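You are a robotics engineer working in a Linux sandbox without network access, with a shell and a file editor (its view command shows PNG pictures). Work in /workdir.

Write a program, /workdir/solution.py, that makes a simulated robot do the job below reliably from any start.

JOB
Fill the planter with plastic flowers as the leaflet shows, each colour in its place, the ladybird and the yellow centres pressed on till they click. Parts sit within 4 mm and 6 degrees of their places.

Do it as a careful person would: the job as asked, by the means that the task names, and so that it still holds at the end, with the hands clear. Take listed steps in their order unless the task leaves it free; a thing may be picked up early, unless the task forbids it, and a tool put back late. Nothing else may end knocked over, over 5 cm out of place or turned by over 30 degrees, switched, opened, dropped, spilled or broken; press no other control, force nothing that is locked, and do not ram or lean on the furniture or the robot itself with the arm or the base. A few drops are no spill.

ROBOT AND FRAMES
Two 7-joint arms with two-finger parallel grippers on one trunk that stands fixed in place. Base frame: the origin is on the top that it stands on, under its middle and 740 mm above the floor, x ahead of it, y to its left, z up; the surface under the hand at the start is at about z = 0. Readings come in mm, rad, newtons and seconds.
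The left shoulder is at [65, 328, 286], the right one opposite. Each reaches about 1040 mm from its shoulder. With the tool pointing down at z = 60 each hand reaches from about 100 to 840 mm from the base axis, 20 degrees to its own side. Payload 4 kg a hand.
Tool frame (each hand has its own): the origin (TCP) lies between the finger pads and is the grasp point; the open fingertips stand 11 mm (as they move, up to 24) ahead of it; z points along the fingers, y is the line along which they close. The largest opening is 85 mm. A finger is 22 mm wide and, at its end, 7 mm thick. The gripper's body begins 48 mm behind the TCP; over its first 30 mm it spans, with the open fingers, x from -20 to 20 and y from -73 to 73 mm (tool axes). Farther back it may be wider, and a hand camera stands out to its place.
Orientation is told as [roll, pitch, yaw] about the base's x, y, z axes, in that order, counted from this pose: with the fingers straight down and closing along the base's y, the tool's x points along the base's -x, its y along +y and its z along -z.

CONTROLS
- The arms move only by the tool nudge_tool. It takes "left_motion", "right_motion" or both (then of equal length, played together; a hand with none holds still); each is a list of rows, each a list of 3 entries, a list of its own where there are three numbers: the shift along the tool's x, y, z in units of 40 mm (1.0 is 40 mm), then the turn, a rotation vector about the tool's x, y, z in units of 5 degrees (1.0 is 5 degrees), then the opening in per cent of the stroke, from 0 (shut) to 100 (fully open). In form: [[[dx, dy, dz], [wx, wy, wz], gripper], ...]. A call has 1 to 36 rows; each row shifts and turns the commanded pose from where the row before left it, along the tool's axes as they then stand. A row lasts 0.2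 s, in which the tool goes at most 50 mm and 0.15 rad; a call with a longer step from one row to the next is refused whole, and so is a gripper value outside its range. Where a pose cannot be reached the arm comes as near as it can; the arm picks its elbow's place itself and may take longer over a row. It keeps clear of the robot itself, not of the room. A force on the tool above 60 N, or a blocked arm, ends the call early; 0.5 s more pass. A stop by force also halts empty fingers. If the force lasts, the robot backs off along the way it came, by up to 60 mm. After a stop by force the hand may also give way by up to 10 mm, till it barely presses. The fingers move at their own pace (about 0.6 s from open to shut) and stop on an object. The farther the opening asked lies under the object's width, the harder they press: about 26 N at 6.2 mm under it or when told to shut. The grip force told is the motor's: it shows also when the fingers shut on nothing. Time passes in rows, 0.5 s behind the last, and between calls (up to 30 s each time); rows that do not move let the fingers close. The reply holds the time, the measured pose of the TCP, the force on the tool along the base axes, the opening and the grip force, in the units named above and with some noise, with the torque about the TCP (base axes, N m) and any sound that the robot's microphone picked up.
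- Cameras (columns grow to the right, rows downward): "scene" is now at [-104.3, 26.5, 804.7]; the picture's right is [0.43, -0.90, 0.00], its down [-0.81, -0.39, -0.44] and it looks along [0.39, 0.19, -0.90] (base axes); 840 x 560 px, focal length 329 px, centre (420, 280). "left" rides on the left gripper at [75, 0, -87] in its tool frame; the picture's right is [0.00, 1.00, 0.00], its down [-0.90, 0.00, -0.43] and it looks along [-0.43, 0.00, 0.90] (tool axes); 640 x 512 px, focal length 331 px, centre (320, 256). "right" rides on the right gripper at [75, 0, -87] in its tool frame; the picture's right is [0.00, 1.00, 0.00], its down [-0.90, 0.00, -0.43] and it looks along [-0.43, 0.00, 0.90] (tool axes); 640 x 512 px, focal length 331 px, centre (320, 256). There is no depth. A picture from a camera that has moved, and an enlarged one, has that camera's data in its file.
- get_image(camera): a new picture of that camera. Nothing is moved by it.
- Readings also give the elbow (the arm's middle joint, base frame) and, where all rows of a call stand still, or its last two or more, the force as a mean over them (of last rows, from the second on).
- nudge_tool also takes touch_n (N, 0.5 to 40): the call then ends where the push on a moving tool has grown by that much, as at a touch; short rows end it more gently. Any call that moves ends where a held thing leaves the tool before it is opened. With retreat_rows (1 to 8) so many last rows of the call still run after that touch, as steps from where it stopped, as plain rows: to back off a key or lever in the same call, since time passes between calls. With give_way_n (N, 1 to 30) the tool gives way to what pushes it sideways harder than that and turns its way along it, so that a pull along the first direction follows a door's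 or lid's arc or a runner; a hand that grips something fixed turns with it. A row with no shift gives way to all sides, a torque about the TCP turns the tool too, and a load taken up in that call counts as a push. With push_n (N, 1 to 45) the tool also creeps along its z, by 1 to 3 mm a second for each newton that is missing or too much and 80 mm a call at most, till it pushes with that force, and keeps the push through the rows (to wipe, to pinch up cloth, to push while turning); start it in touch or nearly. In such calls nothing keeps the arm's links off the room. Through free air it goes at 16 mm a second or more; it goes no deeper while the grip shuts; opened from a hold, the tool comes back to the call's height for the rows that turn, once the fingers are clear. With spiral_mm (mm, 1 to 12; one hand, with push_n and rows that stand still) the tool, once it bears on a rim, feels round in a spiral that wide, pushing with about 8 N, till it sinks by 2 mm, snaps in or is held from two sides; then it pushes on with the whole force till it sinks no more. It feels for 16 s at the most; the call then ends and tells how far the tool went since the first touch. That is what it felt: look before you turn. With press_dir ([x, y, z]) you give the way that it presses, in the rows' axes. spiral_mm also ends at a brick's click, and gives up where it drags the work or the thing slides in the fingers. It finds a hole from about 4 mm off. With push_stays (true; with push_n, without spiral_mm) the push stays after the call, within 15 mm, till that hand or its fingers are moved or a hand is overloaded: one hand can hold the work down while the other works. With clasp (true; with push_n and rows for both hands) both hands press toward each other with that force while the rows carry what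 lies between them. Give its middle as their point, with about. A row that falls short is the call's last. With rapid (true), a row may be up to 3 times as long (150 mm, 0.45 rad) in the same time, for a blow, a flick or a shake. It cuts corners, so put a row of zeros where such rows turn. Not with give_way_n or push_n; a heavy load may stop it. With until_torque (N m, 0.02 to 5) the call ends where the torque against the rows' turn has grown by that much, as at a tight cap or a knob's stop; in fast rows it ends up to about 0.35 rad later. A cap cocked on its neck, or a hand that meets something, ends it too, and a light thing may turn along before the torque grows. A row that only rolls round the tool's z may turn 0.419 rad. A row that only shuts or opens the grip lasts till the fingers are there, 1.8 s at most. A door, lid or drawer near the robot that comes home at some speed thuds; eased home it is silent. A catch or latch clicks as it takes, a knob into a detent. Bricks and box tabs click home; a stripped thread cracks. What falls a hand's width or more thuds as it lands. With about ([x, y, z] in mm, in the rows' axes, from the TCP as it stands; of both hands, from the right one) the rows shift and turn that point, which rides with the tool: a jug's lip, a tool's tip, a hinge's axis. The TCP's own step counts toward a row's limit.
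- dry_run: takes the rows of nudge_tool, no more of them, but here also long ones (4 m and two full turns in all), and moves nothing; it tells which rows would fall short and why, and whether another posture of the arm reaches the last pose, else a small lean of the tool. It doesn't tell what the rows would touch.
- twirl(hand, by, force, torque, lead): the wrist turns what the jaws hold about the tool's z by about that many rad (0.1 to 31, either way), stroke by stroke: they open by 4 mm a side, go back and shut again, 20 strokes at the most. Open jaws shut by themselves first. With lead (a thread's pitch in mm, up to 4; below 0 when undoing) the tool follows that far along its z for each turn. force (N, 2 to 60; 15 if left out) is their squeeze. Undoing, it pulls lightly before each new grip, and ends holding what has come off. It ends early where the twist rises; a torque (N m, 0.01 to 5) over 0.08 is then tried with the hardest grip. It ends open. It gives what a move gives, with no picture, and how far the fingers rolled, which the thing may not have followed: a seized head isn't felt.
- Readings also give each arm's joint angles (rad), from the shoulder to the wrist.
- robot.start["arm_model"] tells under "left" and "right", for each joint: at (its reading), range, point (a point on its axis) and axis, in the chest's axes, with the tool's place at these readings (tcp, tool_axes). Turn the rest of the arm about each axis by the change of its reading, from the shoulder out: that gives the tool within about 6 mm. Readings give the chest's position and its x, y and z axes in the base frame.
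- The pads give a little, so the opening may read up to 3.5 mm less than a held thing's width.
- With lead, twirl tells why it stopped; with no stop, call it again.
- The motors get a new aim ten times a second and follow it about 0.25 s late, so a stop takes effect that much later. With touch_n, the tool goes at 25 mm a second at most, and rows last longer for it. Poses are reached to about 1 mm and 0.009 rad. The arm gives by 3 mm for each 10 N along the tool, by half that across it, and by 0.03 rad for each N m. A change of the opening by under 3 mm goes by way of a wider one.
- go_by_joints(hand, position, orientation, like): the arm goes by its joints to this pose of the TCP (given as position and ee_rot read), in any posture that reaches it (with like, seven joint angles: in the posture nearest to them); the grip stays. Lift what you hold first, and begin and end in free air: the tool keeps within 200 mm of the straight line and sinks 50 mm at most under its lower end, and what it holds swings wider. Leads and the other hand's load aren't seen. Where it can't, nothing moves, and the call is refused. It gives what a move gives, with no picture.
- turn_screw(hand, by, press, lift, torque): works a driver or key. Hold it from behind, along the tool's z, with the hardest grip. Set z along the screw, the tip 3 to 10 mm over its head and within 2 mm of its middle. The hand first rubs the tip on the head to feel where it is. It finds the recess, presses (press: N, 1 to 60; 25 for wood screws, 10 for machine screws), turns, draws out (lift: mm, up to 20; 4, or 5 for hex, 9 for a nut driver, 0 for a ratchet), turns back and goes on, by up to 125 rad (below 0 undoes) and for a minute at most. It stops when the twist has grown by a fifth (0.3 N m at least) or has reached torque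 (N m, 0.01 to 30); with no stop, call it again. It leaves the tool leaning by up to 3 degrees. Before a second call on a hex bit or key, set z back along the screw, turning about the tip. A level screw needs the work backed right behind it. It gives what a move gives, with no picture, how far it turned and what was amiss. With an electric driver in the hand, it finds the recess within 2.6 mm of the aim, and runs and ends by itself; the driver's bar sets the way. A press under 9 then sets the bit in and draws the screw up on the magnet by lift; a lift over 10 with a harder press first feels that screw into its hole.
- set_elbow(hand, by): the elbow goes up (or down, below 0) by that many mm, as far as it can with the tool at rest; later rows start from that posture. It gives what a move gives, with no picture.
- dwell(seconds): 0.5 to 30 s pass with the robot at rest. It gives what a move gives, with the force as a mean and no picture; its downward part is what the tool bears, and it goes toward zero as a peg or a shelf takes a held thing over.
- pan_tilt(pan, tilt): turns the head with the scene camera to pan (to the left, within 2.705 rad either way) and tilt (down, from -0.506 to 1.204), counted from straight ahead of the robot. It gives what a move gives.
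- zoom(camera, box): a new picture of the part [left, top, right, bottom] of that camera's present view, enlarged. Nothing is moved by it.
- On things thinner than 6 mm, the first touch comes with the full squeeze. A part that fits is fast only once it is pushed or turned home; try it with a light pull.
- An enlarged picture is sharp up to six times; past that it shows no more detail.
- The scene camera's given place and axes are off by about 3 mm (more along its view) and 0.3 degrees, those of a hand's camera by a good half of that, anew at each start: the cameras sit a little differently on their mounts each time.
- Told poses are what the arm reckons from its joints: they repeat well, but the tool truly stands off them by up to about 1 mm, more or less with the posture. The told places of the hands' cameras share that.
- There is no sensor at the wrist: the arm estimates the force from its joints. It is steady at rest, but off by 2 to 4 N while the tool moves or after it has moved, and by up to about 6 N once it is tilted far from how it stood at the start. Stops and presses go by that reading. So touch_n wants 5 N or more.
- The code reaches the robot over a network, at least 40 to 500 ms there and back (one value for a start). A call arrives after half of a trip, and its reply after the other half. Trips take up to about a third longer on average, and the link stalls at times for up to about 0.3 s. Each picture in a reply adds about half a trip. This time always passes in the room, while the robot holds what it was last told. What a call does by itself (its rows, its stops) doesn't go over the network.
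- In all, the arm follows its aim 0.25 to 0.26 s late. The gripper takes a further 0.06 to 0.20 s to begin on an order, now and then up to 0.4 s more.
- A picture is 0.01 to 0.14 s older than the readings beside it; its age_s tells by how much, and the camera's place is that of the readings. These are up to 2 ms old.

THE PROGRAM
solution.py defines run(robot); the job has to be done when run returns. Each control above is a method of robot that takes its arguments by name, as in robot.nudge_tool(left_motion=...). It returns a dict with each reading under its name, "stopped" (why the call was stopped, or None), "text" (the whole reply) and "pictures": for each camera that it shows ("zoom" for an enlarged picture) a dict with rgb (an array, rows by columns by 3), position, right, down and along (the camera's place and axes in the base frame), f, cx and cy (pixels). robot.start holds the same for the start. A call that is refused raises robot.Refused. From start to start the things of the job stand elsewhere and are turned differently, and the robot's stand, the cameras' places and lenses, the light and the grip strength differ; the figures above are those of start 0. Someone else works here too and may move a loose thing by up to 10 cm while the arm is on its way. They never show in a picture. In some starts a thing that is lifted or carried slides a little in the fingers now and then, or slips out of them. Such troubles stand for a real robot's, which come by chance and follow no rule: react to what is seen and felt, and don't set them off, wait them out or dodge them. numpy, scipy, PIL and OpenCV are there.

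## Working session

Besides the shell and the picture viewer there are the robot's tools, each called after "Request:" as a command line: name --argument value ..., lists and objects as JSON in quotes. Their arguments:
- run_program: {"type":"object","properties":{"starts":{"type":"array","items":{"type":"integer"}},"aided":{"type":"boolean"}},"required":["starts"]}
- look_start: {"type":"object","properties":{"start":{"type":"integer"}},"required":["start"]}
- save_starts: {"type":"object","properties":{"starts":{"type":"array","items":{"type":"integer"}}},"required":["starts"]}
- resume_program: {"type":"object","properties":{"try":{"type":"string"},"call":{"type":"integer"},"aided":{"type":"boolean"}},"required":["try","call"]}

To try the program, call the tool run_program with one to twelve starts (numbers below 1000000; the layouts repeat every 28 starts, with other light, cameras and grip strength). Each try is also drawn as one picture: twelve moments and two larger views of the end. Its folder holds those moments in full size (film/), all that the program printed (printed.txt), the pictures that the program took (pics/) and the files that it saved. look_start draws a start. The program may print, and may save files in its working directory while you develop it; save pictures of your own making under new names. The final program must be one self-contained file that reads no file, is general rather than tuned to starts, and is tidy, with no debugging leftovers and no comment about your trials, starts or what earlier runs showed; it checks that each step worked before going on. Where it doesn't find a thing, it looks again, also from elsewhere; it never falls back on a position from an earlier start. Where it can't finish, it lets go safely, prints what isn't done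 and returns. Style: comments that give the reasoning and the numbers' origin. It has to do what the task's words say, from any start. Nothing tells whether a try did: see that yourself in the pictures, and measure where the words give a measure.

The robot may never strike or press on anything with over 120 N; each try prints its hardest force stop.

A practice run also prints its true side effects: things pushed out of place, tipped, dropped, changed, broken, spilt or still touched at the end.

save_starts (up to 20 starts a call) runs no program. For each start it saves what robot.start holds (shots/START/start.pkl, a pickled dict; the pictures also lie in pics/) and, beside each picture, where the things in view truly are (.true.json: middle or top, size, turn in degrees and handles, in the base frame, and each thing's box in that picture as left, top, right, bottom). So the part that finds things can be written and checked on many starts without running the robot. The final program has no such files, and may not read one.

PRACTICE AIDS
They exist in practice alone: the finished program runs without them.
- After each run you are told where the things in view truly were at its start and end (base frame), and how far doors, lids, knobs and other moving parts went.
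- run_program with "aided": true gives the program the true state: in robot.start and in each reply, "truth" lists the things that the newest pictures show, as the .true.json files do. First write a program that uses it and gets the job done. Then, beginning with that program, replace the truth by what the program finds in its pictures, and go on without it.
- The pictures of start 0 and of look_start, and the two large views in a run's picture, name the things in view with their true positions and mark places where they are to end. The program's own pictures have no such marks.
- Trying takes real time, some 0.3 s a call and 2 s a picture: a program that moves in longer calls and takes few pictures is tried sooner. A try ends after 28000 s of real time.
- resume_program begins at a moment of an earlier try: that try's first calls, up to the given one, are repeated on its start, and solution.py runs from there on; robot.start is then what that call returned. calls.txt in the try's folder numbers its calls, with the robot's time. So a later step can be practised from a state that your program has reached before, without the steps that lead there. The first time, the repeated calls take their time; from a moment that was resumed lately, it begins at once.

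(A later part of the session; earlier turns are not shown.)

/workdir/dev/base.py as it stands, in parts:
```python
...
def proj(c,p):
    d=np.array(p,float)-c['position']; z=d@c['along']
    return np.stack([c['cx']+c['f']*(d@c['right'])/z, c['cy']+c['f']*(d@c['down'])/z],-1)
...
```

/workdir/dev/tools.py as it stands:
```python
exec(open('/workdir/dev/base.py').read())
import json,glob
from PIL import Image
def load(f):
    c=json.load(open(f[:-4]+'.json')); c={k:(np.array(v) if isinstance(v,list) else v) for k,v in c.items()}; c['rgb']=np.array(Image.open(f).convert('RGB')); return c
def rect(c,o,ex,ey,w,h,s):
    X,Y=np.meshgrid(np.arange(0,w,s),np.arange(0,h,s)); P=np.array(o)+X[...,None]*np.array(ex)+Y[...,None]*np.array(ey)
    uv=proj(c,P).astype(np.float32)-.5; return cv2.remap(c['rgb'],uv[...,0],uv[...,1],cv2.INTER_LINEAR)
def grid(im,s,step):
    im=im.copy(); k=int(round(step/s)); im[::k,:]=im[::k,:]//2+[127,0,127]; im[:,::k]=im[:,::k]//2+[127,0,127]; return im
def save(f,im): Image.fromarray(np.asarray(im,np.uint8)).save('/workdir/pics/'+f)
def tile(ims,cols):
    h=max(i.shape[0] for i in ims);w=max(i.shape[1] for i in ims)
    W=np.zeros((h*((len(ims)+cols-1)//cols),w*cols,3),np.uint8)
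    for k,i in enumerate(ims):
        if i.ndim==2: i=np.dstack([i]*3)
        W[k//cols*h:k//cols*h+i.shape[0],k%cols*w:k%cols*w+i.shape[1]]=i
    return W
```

View /workdir/pics/a1.png

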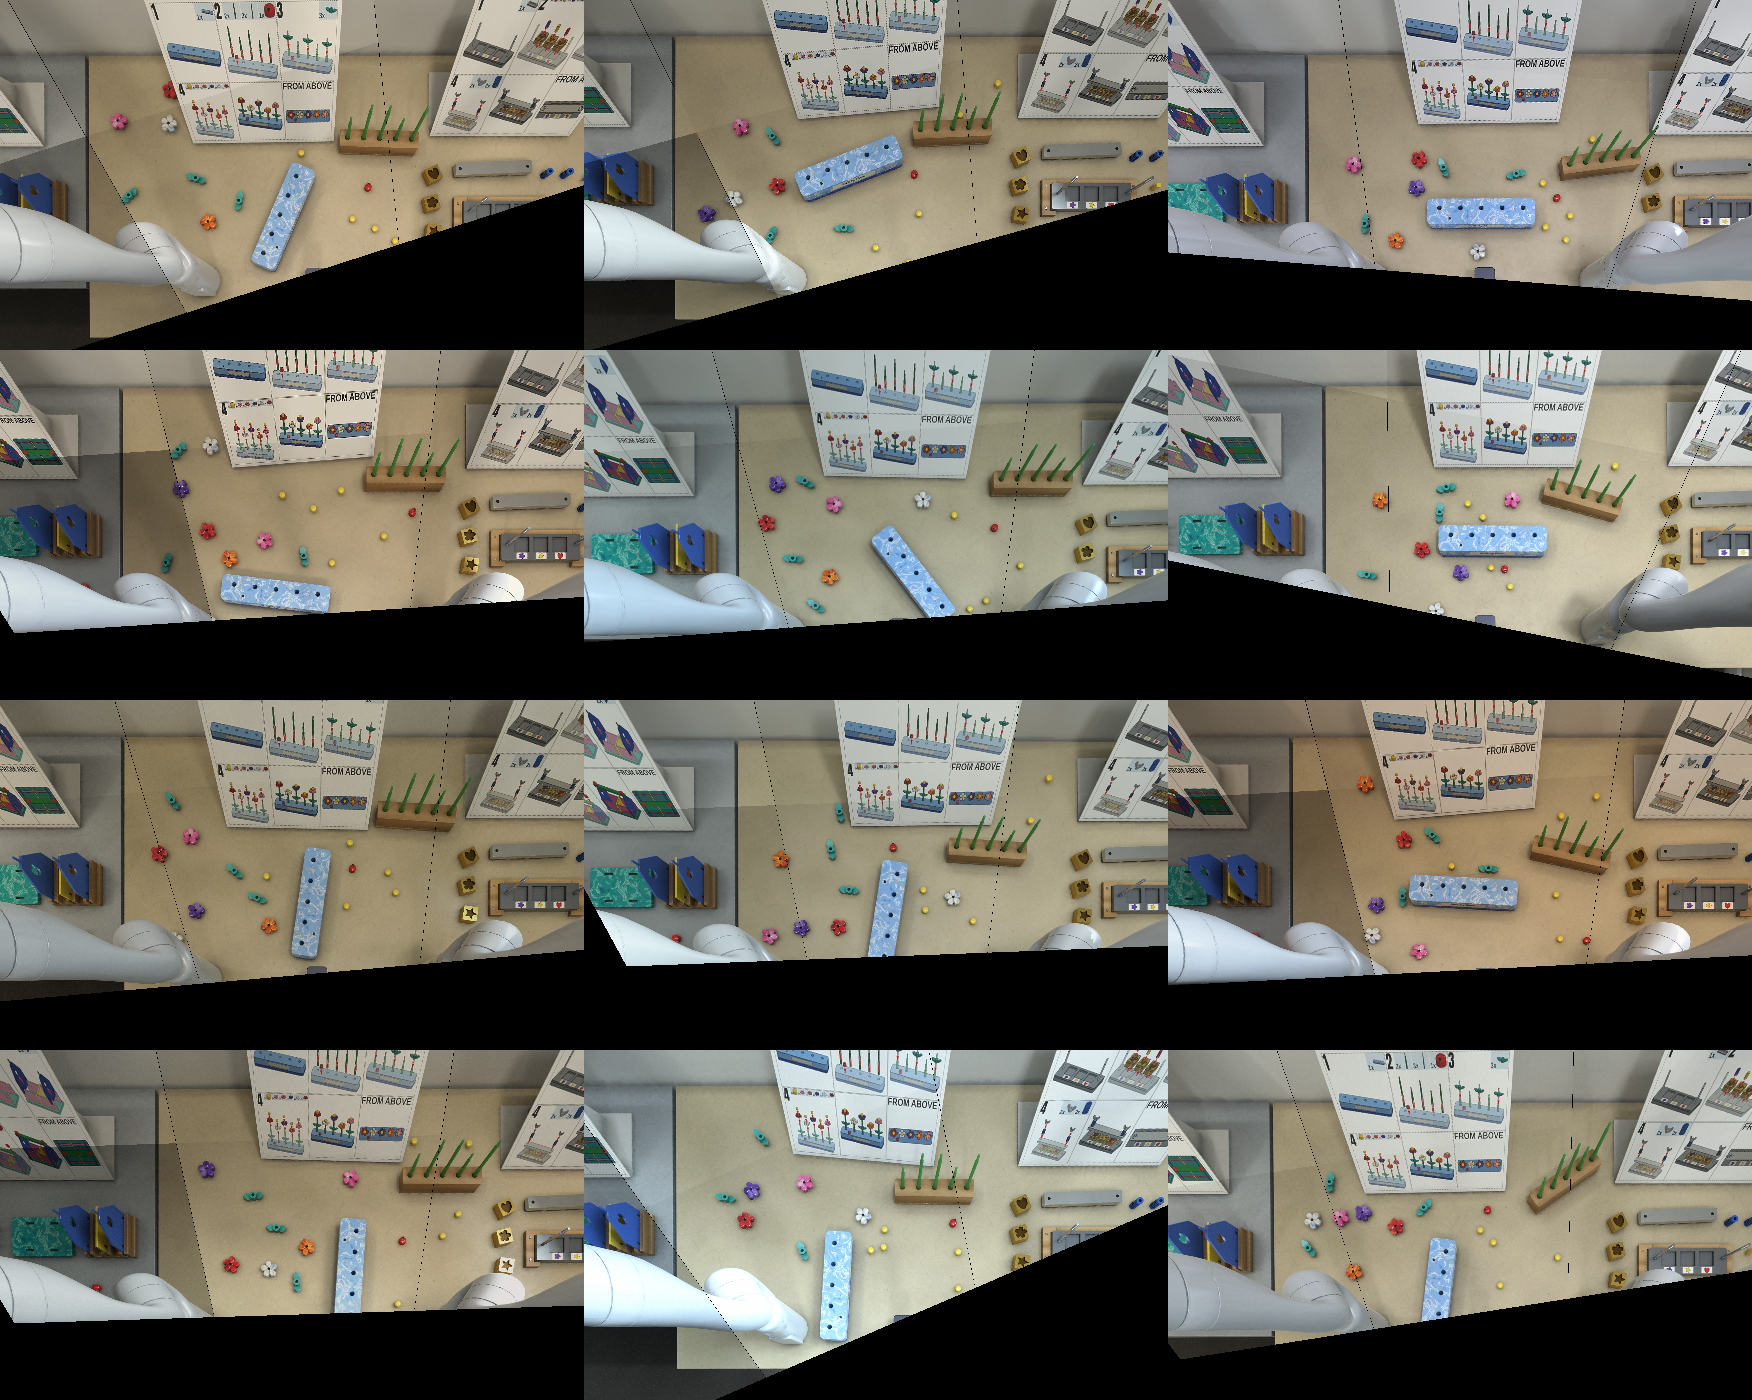

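```bash
cd /workdir; python3 - <<'E'
exec(open('/workdir/dev/tools.py').read())
ims=[];pts=[]
plot=np.full((900,900,3),60,np.uint8)
for s in range(28):
    st=pickle.load(open(f'shots/{s}/start.pkl','rb'))
    for cam in ('scene','left','right'):
        c=st['pictures'][cam]; rgb=c['rgb'].astype(np.float32)+4
        X,Y=np.meshgrid(np.arange(100,470,8.),np.arange(-300,300,8.)+c['position'][1]); uv=proj(c,np.dstack([X,Y,0*X])).reshape(-1,2).astype(int)
        ok=(uv>=0).all(1)&(uv<[rgb.shape[1],rgb.shape[0] if cam=='scene' else 300]).all(1); t=np.median(rgb[uv[ok,1],uv[ok,0]],0)
        n=rgb/t*[170,153,120]
        if cam=='scene' and s in (0,4,8,10,12,17,20,23,25):
            a=cv2.GaussianBlur(np.log(n),(0,0),1); v=(a[...,2]-a[...,0])-np.log(120/170)
            ims.append(cv2.applyColorMap(np.clip(128+v*400,0,255).astype(np.uint8),cv2.COLORMAP_JET)[100:400,220:650,::-1]); print(s,t)
        for th in json.load(open(f'shots/{s}/pics/000_{cam}.true.json'))['things']:
            P=np.array(th['centre']); r={'flower head':16,'flower centre':3,'leaf collar':8,'marbled planter':25}.get(th['name'],0)
            for a in np.arange(0,6.28,.8):
                u=proj(c,P+[r*np.cos(a),r*np.sin(a),4 if r else a*4]).astype(int)
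                if 0<=u[0]<rgb.shape[1] and 0<=u[1]<rgb.shape[0]:
                    p=n[u[1],u[0]]; cv2.circle(plot,(int(400+220*np.log(p[0]/p[1])),int(350-220*np.log(p[2]/p[1]))),2,np.clip(p,0,255).tolist(),-1)
plot[350%110::110]=128;plot[:,400%110::110]=128;plot[350]=255;plot[:,400]=255
save('a1.png',np.hstack([plot,tile(ims,3)])[:,:1760])
E
```

```text
0 [189. 174. 139.]
4 [178. 181. 158.]
8 [173. 154. 118.]
10 [205. 210. 187.]
12 [216. 202. 166.]
17 [197. 190. 166.]
20 [175. 173. 149.]
23 [177. 161. 132.]
25 [214. 199. 170.]
```

View /workdir/pics/a1.png

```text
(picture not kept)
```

```bash
cd /workdir; mkdir -p src; cat > src/a_kit.py <<'E'
"""Builds the flower planter kit as its leaflet shows.

The scene camera finds the parts and reads the leaflet. The fits are only 0.3 mm
loose, with lead-ins of about 1.4 mm, so every part and every seat is measured again
from close by, by fitting its outline in a calibrated hand camera. Lengths are in mm,
angles in rad, and a pose is a 4 x 4 matrix in the base frame.
"""
import itertools
import math

import cv2
import numpy as np
from scipy.optimize import least_squares, linear_sum_assignment
from scipy.spatial.transform import Rotation

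# ---------------------------------------------------------------- geometry

UP = np.array([0.0, 0.0, 1.0])
FINGERS_DOWN = np.diag([-1.0, 1.0, -1.0])  # the tool's axes at roll = pitch = yaw = 0


class Setback(Exception):
    """A step did not work out; the caller looks again and retries."""


def wrap(angle, period=2 * math.pi):
    return (angle + period / 2) % period - period / 2


def norm(vector):
    return float(np.linalg.norm(vector))


def turn(vector):
    return cv2.Rodrigues(np.asarray(vector, float))[0]


def turn_vector(matrix):
    return Rotation.from_matrix(matrix).as_rotvec()


def heading(angle):
    return np.array([math.cos(angle), math.sin(angle), 0.0])


def bearing(vector):
    return math.atan2(vector[1], vector[0])


def pose_of(position, axes=np.eye(3)):
    pose = np.eye(4)
    pose[:3, :3], pose[:3, 3] = axes, position
    return pose


def upright(position, yaw=0.0):
    return pose_of(position, turn(UP * yaw))


def shifted(pose, shift):
    return pose_of(pose[:3, 3] + shift, pose[:3, :3])


def inverse(pose):
    return pose_of(-pose[:3, :3].T @ pose[:3, 3], pose[:3, :3].T)


def carry(pose, points):
    return np.asarray(points, float) @ pose[:3, :3].T + pose[:3, 3]


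def yaw_of(pose):
    return bearing(pose[:3, 0])


def tilt_of(pose):
    return math.acos(np.clip(pose[2, 2], -1, 1))


def apart(a, b):
    """Level distance between two poses."""
    return norm(a[:2, 3] - b[:2, 3])


def tool_axes(yaw, lean=0.0):
    """Fingers down, turned by yaw, then leant about the line on which they close."""
    return turn(UP * yaw) @ FINGERS_DOWN @ turn([0, lean, 0])


def lathe(profile, x=0.0, y=0.0, sides=36):
    """Corners of a convex round body, from (radius, height) pairs."""
    angles = np.arange(sides) * 2 * math.pi / sides
    return np.array([[x + r * math.cos(a), y + r * math.sin(a), z]
                     for r, z in profile for a in angles])


def block(xs, ys, zs):
    return np.array(list(itertools.product(xs, ys, zs)), float)


E
cat > src/c_vision.py <<'E'
# ---------------------------------------------------------------- pictures

# Pictures are scaled so that the table top gets this colour. Hue (degrees) and strength
# are then taken in the plane (log red/green, log blue/green) about the colour of white
# plastic. Each entry gives the hue sector that a colour fills and its least strength.
TABLE_RGB = np.array([170.0, 153.0, 120.0])
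NEUTRAL = (0.05, -0.12)
HUES = {"red": (-22, 17, 0.55), "pink": (17, 48, 0.25), "purple": (48, 100, 0.24),
        "blue": (105, 160, 0.2), "teal": (160, 205, 0.3), "green": (210, 258, 0.4),
        "yellow": (260, 292, 0.42), "orange": (292, 338, 0.62)}


class View:
    """One picture with its camera. `mount` corrects the camera's told place and axes."""

    def __init__(self, picture, mount=np.zeros(6)):
        self.rgb = np.asarray(picture["rgb"], np.float32)
        self.f = picture["f"]
        self.centre = np.array([picture["cx"], picture["cy"]]) - 0.5
        self.size = np.array(self.rgb.shape[1::-1])
        axes = np.array([picture["right"], picture["down"], picture["along"]]).T
        self.told = pose_of(picture["position"], Rotation.from_matrix(axes).as_matrix())
        self.remount(mount)
        self.gain = np.ones(3, np.float32)
        self.hidden = np.zeros(self.rgb.shape[:2], np.uint8)
        self._tints = None

    def remount(self, mount):
        camera = self.told @ pose_of(mount[:3], turn(mount[3:]))
        self.eye, self.axes = camera[:3, 3], camera[:3, :3]

    def project(self, points):
        local = (np.asarray(points, float) - self.eye) @ self.axes
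        return self.centre + self.f * local[..., :2] / np.maximum(local[..., 2:], 1.0)

    def on_level(self, pixels, z):
        """Where the rays through these pixels meet the height z."""
        flat = (np.asarray(pixels, float) - self.centre) / self.f
        rays = flat @ self.axes[:, :2].T + self.axes[:, 2]
        return self.eye + rays * (z - self.eye[2]) / np.minimum(rays[..., 2:], -1e-3)

    def scale(self, point):
        """Pixels to the millimetre at this point."""
        return self.f / max((point - self.eye) @ self.axes[:, 2], 1.0)

    def shows(self, pixels):
        inside = ((pixels >= 1) & (pixels <= self.size - 2)).all(axis=-1)
        return inside & (pick(self.hidden, pixels) == 0)

    def cover(self, pieces, pose=np.eye(4), grow=0.0):
        """Mask of what these convex pieces cover, widened by `grow` mm."""
        mask = np.zeros(self.rgb.shape[:2], np.uint8)
        for piece in pieces:
            points = carry(pose, piece)
            if ((points - self.eye) @ self.axes[:, 2]).min() > 10:
                hull = cv2.convexHull(self.project(points).round().astype(np.int32))
                cv2.fillConvexPoly(mask, hull, 1)
                if grow:
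                    width = int(2 * grow * self.scale(points.mean(axis=0)))
                    cv2.polylines(mask, [hull], True, 1, min(max(width, 1), 250))
        return mask

    def hide(self, pieces, pose):
        self.hidden |= self.cover(pieces, pose, 0.6)

    def balance(self, table_points):
        """Evens out exposure and colour cast, given points where the table is bare."""
        pixels = self.project(table_points)
        found = pick(self.rgb, pixels[self.shows(pixels)]) + 4
        warmth = np.log(found[:, 0] / found[:, 2])
        found = found[(warmth > -0.02) & (warmth < 0.75) & (found[:, 1] > 55)]
        if len(found) > 30:
            self.gain = (TABLE_RGB / np.median(found, axis=0)).astype(np.float32)
            self._tints = None

    def tints(self):
        """Per pixel: log red/green, log blue/green, log brightness against the table."""
        if self._tints is None:
            logs = np.log((cv2.GaussianBlur(self.rgb, (0, 0), 0.7) + 4) * self.gain)
            self._tints = np.dstack([logs[..., 0] - logs[..., 1], logs[..., 2] - logs[..., 1],
                                     logs.max(axis=2) - math.log(TABLE_RGB[0])])
        return self._tints

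    def colour(self, name):
        tints = self.tints()
        a, b, light = tints[..., 0] - NEUTRAL[0], tints[..., 1] - NEUTRAL[1], tints[..., 2]
        strength = np.hypot(a, b)
        if name == "white":
            mask = (b - a > -0.08) & (strength < 0.3) & (light > -0.4)
        else:
            low, high, least = HUES[name]
            hue = np.degrees(np.arctan2(b, a))
            mask = ((hue - low) % 360 < high - low) & (strength > least) & (light > -1.7)
        return (mask & (self.hidden == 0)).astype(np.uint8)


def pick(image, pixels):
    """The nearest pixels' values; beyond the border, the border's."""
    columns = np.clip(np.rint(pixels[..., 0]), 0, image.shape[1] - 1).astype(int)
    rows = np.clip(np.rint(pixels[..., 1]), 0, image.shape[0] - 1).astype(int)
    return image[rows, columns]


def sample(image, pixels):
    """Interpolated values for a two-dimensional array of pixels."""
    pixels = np.asarray(pixels, np.float32)
    return cv2.remap(np.asarray(image, np.float32), pixels[..., 0], pixels[..., 1],
                     cv2.INTER_LINEAR, borderMode=cv2.BORDER_REPLICATE)


def disc(radius):
    side = 2 * max(int(round(radius)), 1) + 1
    return cv2.getStructuringElement(cv2.MORPH_ELLIPSE, (side, side))


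def blobs(mask, least):
    """The pixels of each connected patch with at least so many of them, largest first."""
    count, labels, stats, _ = cv2.connectedComponentsWithStats(mask, connectivity=4)
    for label in sorted(range(1, count), key=lambda k: -stats[k, 4]):
        x, y, w, h, area = stats[label]
        if area >= least:
            yield np.argwhere(labels[y:y + h, x:x + w] == label)[:, ::-1] + [x, y]


# ---------------------------------------------------------------- outline fitting

def outline(view, pieces, pose, spacing):
    """Points of a body (its own frame) on its outline, and their normals in the picture."""
    hulls = []
    for piece in pieces:
        pixels = view.project(carry(pose, piece))
        order = cv2.convexHull(pixels.astype(np.float32), returnPoints=False)[:, 0]
        order = np.append(order, order[0])
        edges = np.diff(pixels[order], axis=0)
        lengths = np.maximum(np.hypot(*edges.T), 1e-6)
        normals = edges[:, ::-1] * [1, -1] / lengths[:, None]
        hulls.append((piece[order], lengths, normals, (pixels[order[:-1]] * normals).sum(axis=1)))
    step = spacing * view.scale(pose[:3, 3])
    all_points, all_normals = [], []
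    for index, (corners, lengths, normals, _) in enumerate(hulls):
        marks = np.append(0, np.cumsum(lengths))
        along = np.arange(step / 2, marks[-1], step)
        points = np.column_stack([np.interp(along, marks, column) for column in corners.T])
        normals = normals[np.searchsorted(marks, along) - 1]
        beyond = view.project(carry(pose, points)) + normals * step / 2
        keep = view.shows(beyond) & view.shows(beyond - normals * step)
        for other, (_, _, sides, offsets) in enumerate(hulls):
            if other != index:
                keep &= (beyond @ sides.T - offsets).max(axis=1) > 0
        all_points.append(points[keep])
        all_normals.append(normals[keep])
    return np.vstack(all_points), np.vstack(all_normals)


def likeness(view, pieces, pose):
    """How much each pixel looks like the body rather than like what surrounds it (0 to 1).
    The colours are learnt from the picture itself, so light and background do not matter."""
    inside = (view.cover(pieces, pose) > 0) & (view.hidden == 0)
    around = (view.cover(pieces, pose, 7) > 0) & ~inside
    cells = np.clip((view.tints() + [1.6, 1.6, 2.4]) / [0.05, 0.05, 0.2], 0, [63, 63, 15])
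    cells = cells.astype(np.int32) @ np.array([64 * 16, 16, 1], np.int32)
    shares = []
    for region in (inside, around):
        counts = np.bincount(cells[region], minlength=64 * 64 * 16).reshape(64, 64, 16)
        counts = cv2.GaussianBlur(counts.astype(np.float32), (0, 0), 0.7)
        shares.append(counts.ravel() / max(region.sum(), 1))
    return (shares[0] / (shares[0] + shares[1] + 1e-6))[cells].astype(np.float32)


def find_edges(view, inside, pixels, normals, reach, scale):
    """Along each normal, how far off (px) the body ends, and how clearly (0 to 1)."""
    band = max(int(1.2 * scale), 2)
    steps = np.arange(-int(reach * scale) - band - 1, int(reach * scale) + band + 2)
    lines = pixels[:, None] + normals[:, None] * steps[:, None]
    sums = np.cumsum(sample(inside, lines), axis=1)
    drop = (2 * sums[:, band:-band] - sums[:, :-2 * band] - sums[:, 2 * band:]) / band
    places = steps[band:-band] + 0.5
    best = np.argmax(drop - 0.15 * np.abs(places) / places[-1], axis=1)
    # The colour classes say which edge it is; the colour's steepest change says where.
    change = np.square(np.diff(sample(view.rgb, lines), axis=1)).sum(axis=2)
    near = np.abs(places - places[best, None]) <= max(0.3 * scale, 1.5)
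    weights = np.square(change[:, band:band + len(places)]) * near + 1e-6 * near
    return (weights * places).sum(axis=1) / weights.sum(axis=1), drop[np.arange(len(best)), best]


def fit(views, pieces, pose, doubt, colour=None, reach=4.0, above=-np.inf, spacing=1.0):
    """Moves a body until its outline lies on the edges in all the views.

    `doubt` is how far the first guess may be off: three shifts and three turns along the
    base axes. Only the body above the height `above` is used. Returns the pose and the
    share of the outline that found its edge."""
    doubt = np.maximum(np.asarray(doubt, float), 1e-6)
    moved, share = np.zeros(6), 0.0
    for span in (reach, reach, max(reach / 2, 1.5), 1.5, 1.2):
        slopes, gaps, clarity, slack = [], [], [], []
        for view in views:
            points, normals = outline(view, pieces, pose, spacing)
            keep = points[:, 2] > above
            if keep.sum() < 6:
                continue
            points, normals = carry(pose, points[keep]), normals[keep]
            pixels, scale = view.project(points), view.scale(points.mean(axis=0))
            inside = view.colour(colour) if colour else likeness(view, pieces, pose)
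            gap, clear = find_edges(view, inside, pixels, normals, span, scale)
            slope = np.column_stack([((view.project(points + 0.1 * axis) - pixels) * normals)
                                     .sum(axis=1) for axis in np.eye(3)]) * 10 / scale
            slopes.append(np.hstack([slope, np.cross(points - pose[:3, 3], slope)]))
            gaps.append(gap / scale)
            clarity.append(clear)
            slack.append(np.full(len(gap), 0.6 + 1.0 / scale))
        if not slopes:
            return pose, 0.0
        slopes, gaps = np.vstack(slopes) * doubt, np.concatenate(gaps)
        clear = np.concatenate(clarity) > 0.3
        step = np.zeros(6)
        for width in (span, span / 2, span / 4, span / 4):
            # Neighbouring edge points err together, so each counts as good to 0.5 mm only.
            weights = clear / (1 + ((gaps - slopes @ step) / width) ** 2) ** 2 / 0.5 ** 2
            step = np.linalg.solve(slopes.T * weights @ slopes + np.eye(6),
                                   slopes.T * weights @ gaps - moved)
        moved += step
        share = float(np.mean(clear & (np.abs(gaps - slopes @ step) < np.concatenate(slack))))
        step = step * doubt
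        pose = pose_of(pose[:3, 3] + step[:3], turn(step[3:]) @ pose[:3, :3])
    return pose, share


E
cat > dev/vt.py <<'E'
import json,glob,pickle,time
from PIL import Image
for f in sorted(glob.glob('/workdir/src/[a-y]_*.py')): exec(open(f).read())
def load(f):
    c=json.load(open(f[:-4]+'.json')); c['rgb']=np.array(Image.open(f).convert('RGB')); return c
def save(f,im): Image.fromarray(np.asarray(im,np.uint8)).save('/workdir/pics/'+f)
def tile(ims,cols):
    h=max(i.shape[0] for i in ims);w=max(i.shape[1] for i in ims)
    W=np.zeros((h*((len(ims)+cols-1)//cols),w*cols,3),np.uint8)
    for k,i in enumerate(ims):
        if i.ndim==2: i=np.dstack([i]*3)
        W[k//cols*h:k//cols*h+i.shape[0],k%cols*w:k%cols*w+i.shape[1]]=i
    return W
def draw(v,pieces,pose,im=None,col=(255,0,255)):
    im=v.rgb.astype(np.uint8).copy() if im is None else im
    p,n=outline(v,pieces,pose,1.0)
    for u in v.project(carry(pose,p)): cv2.circle(im,(int(u[0]*8),int(u[1]*8)),10,col,-1,cv2.LINE_AA,3)
    return im
def pp(T): return '%s yaw %.1f tilt %.1f'%(T[:3,3].round(2),np.degrees(yaw_of(T)),np.degrees(tilt_of(T)))
E
python3 - <<'E'
exec(open('/workdir/dev/vt.py').read())
d='/workdir/runs/006_start2/pics/'
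m=np.array([-1.68,5.62,-8.56,1e-4,1e-4,-3.3e-3]); m[:3]+=10.2*np.array([0,-.4305,.9026]); print(m)
V=[View(load(d+n+'_zoom.png'),m) for n in ('043','045','047')]
def head(x):
    zs=[0,2,5,8,10.5,12]
    return [carry(upright([0,0,0],k*2*np.pi/5+x[12+k]),np.vstack([lathe([(x[i]+x[17+k],z)],x[6]+x[7+k]+x[22]*(z-6),0,28)*[1,x[23],1] for i,z in enumerate(zs)]+[[[0,0,0],[0,0,8]]])) for k in range(5)]
x=np.r_[8.5,9,9.3,9.3,8.5,6,15.7,np.zeros(16),1]
T,s=fit(V,head(x),upright([334,202,0],np.radians(-103)),[3,3,.5,0,0,.2]); print(pp(T),s)
def shapefit(V,mk,x,T,sig,doubt):
    x0=x.copy()
    for it in range(3):
        E=[]
        for v in V:
            p,n=outline(v,mk(x),T,.7); u=v.project(carry(T,p)); g,c=find_edges(v,likeness(v,mk(x),T),u,n,2.5 if it==0 else 1.2,v.scale(T[:3,3])); E.append((u+n*g[:,None])[c>.5])
        def res(y):
            r=[]; TT=pose_of(T[:3,3]+y[-6:-3]*doubt[:3],turn(y[-3:]*doubt[3:])@T[:3,:3])
            for v,e in zip(V,E):
                D=[]
                for pc in mk(y[:-6]):
                    px=v.project(carry(TT,pc)); o=cv2.convexHull(px.astype(np.float32),returnPoints=False)[:,0]; h=px[o]; ed=np.roll(h,-1,0)-h; n=ed[:,::-1]*[1,-1]/np.maximum(1e-9,np.hypot(*ed.T))[:,None]
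                    D.append((e@n.T-(h*n).sum(1)).max(1))
                r.append(np.min(D,0)/v.scale(T[:3,3]))
            return np.r_[np.concatenate(r),(y[:-6]-x0)/sig*.3,y[-6:]*.3]
        s=least_squares(res,np.r_[x,np.zeros(6)],loss='soft_l1',f_scale=.2,diff_step=None,max_nfev=15); y=s.x; x=y[:-6]; T=pose_of(T[:3,3]+y[-6:-3]*doubt[:3],turn(y[-3:]*doubt[3:])@T[:3,:3])
    print(x.round(2),pp(T),np.std(s.fun)); return x,T
x,T=shapefit(V,head,x,T,np.r_[np.ones(12),np.ones(5)*.05,np.ones(5)*.5,.1,.1],np.array([1,1,.3,0,0,.05]))
ims=[draw(v,head(x),T) for v in V]
for v,i in zip(V,ims): draw(v,[lathe([(3.3,8)])],T,i,(0,255,0))
d='/workdir/runs/007_start2/pics/'
def collar(x):
    xs=[7,10,13,17,21,25,28,x[8]]
    leaf=np.array([[a,sg*w,x[9]+x[10]*(a-10)+t*x[11]] for a,w in zip(xs,x[:8]) for sg in(-1,1) for t in (0,1)])
    return [lathe([(10,0),(10,14)]),leaf,leaf*[-1,1,1]]
x=np.array([3,7,9,9.5,8.5,6,3.5,.5,31,3,.3,4.])
V=[View(load(d+n+'_zoom.png')) for n in ('019','022')]
T,s=fit(V,collar(x),upright([373,-93,0],np.radians(104)),[3,3,2,0,0,.2]); print(pp(T),s)
S=View(load(d+'064_zoom.png'),m); T2,s=fit([S],collar(x),upright([373,-93,0],np.radians(104)),[3,.3,2,0,0,0],'teal'); print(pp(T2),s)
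S.eye=S.eye+T[:3,3]-T2[:3,3]; V.append(S)
x,T=shapefit(V,collar,x,T,np.r_[np.ones(10)*2,.2,1],np.array([1,1,1,0,0,.05]))
ims+=[draw(v,collar(x),T) for v in V]
save('a1.png',cv2.resize(tile(ims,3),None,fx=.75,fy=.75,interpolation=cv2.INTER_AREA))
S=View(load(d+'065_zoom.png'),m)
cap=lambda x:[lathe(list(zip(x[:6],[0,8.5,10,11,12,x[6]])))]
x=np.array([9,9,8.5,7.5,5.5,1,13.]); T,s=fit([S],cap(x),upright([347,-173,0]),[3,.3,2,0,0,0]); shapefit([S],cap,x,T,np.ones(7)*2,np.array([1,.3,1,0,0,0]))
E
```

```text
[-1.6800e+00  1.2289e+00  6.4652e-01  1.0000e-04  1.0000e-04 -3.3000e-03]
[3.3435e+02 2.0452e+02 1.5000e-01] yaw -102.7 tilt 0.0 0.8103130755064457
[ 8.720e+00  9.150e+00  9.110e+00  8.860e+00  7.260e+00  5.340e+00
  1.586e+01  4.400e-01 -3.900e-01  6.100e-01  2.500e-01 -1.030e+00
  0.000e+00  1.000e-02  0.000e+00  1.000e-02 -3.000e-02  2.000e-02
 -4.000e-02 -1.000e-01 -1.300e-01 -8.000e-02  2.000e-02  1.020e+00] [334.35 204.21   1.29] yaw -102.4 tilt 0.0 0.19478477343403575
[371.12 -92.45  -0.72] yaw 104.0 tilt 0.0 0.8935483870967742
[ 3.7324e+02 -9.3010e+01  3.6000e-01] yaw 104.0 tilt 0.0 0.7052631578947368
[ 3.76  7.21  9.4  10.17  8.87  5.74  2.73  0.   30.43  4.5   0.27  3.21] [371.15 -92.52  -0.88] yaw 104.1 tilt 0.0 0.17567077012097515
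[ 8.91  9.04  8.62  7.65  5.7   1.3  13.14] [ 347.15 -172.98    0.72] yaw -0.0 tilt 0.0 0.05703471972233066
```

View /workdir/pics/a1.png

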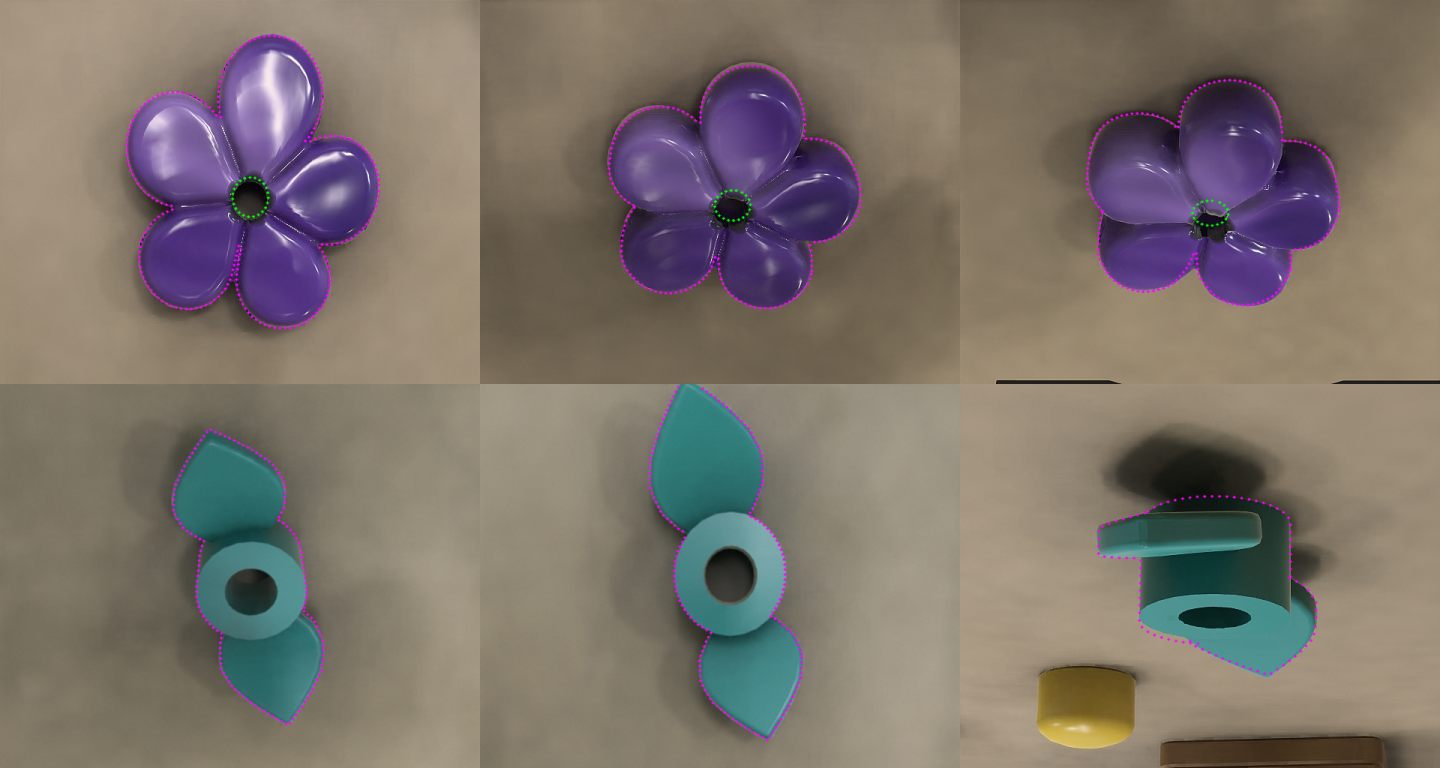

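```bash
cd /workdir; python3 - <<'E'
exec(open('/workdir/dev/vt.py').read())
np.set_printoptions(suppress=True)
d='/workdir/runs/004_start3/pics/'
v=View(load(d+'003_zoom.png'))
C=np.array([(82,526),(709,530),(36,22),(775,28)],float)
def P(x,ab):
    T=upright([x[0],x[1],2],x[2]); return carry(T,[[b*np.sin(x[3]),a,b*np.cos(x[3])] for a,b in ab])
s=least_squares(lambda x:(v.project(P(x,[(x[4]/2,0),(-x[4]/2,0),(x[4]/2,x[5]),(-x[4]/2,x[5])]))-C).ravel(),[550,50,0,.4,400,300]); x=s.x; print(x.round(3),s.fun.round(1))
v.gain=np.array([200/190,200/180,190/165],np.float32)
for b in blobs(v.colour('yellow'),20):
    u=b.mean(0)
    if u[0]>510 and 400<u[1]<450:
        r=least_squares(lambda ab:v.project(P(x,[ab]))[0]-u,[0,0]).x; print(len(b),r.round(1),P(x,[r]).round(1))
def plan(v,T,w,h,s):
    X,Y=np.meshgrid(np.arange(-w,w,s),np.arange(h,-h,-s)); return sample(v.rgb,v.project(carry(T,np.dstack([X,Y,0*X])))).astype(np.uint8)
def grid(im,k):
    im=im.copy(); im[::k,:]=im[::k,:]*.7+[70,0,70]; im[:,::k]=im[:,::k]*.7+[70,0,70]; return im
v=View(load(d+'009_zoom.png')); a=grid(plan(v,upright([500,-255,38],-np.pi/2),130,40,.25),40)
v=View(load(d+'008_zoom.png')); b=grid(plan(v,upright([162,118,40],np.radians(-97)),170,50,1/3),30)
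v=View(load('/workdir/runs/007_start2/pics/013_zoom.png')); q=v.on_level(np.array([38,402.]),7); q[2]=0
lady=[lathe([(10,0),(10,8.5),(9.5,10),(8.4,11),(6.3,12),(1.4,13)])]
T,s=fit([v],lady,upright(q),[3,3,0,0,0,0]); print(pp(T),s)
c=grid(plan(v,shifted(T,[0,0,12.5]),12,12,.06),33)
v=View(load(d+'011_zoom.png')); q=v.on_level(np.array([555,225.]),7); q[2]=0
T,s=fit([v],lady,upright(q),[3,3,0,0,0,0]); print(pp(T),s)
e=plan(v,shifted(T,[0,0,12.5]),12,12,.06)
for im in (e,):
    m=(im[...,0]<90).astype(np.uint8)
    for bb in blobs(m,100): p=(bb.mean(0)*.06-12)*[1,-1]; print(round(2*np.sqrt(len(bb)/np.pi)*.06,1),round(norm(p),1),round(np.degrees(bearing(p))))
f=cv2.resize(np.array(Image.open(d+'007_zoom.png').convert('RGB'))[295:390,330:425],(400,400),interpolation=cv2.INTER_CUBIC)
save('a1.png',tile([a,b,np.hstack([c,e,f])],1))
E
```

```text
[563.625  41.523   0.08    0.536 424.164 301.697] [ 0.3 -0.7  0.2  0.7 -0.3  0.5 -0.2 -0.5]
84 [-135.    67.8] [[608.9 -90.3  60.3]]
81 [-158.8   67.8] [[ 610.8 -114.    60.3]]
80 [-111.2   67.8] [[607.  -66.6  60.3]]
78 [-87.6  67.8] [[605.1 -43.   60.3]]
74 [-182.5   67.8] [[ 612.7 -137.6   60.3]]
[ 305.19 -217.13    0.  ] yaw -0.0 tilt 0.0 0.9848484848484849
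[ 409.3  -284.52    0.  ] yaw 0.0 tilt 0.0 0.9571428571428572
5.9 7.6 -37
2.6 6.2 173
2.5 6.1 113
2.4 7.2 -145
2.4 7.2 71
2.3 3.7 28
2.3 3.7 -102
0.8 16.3 133
0.7 13.2 -152
```

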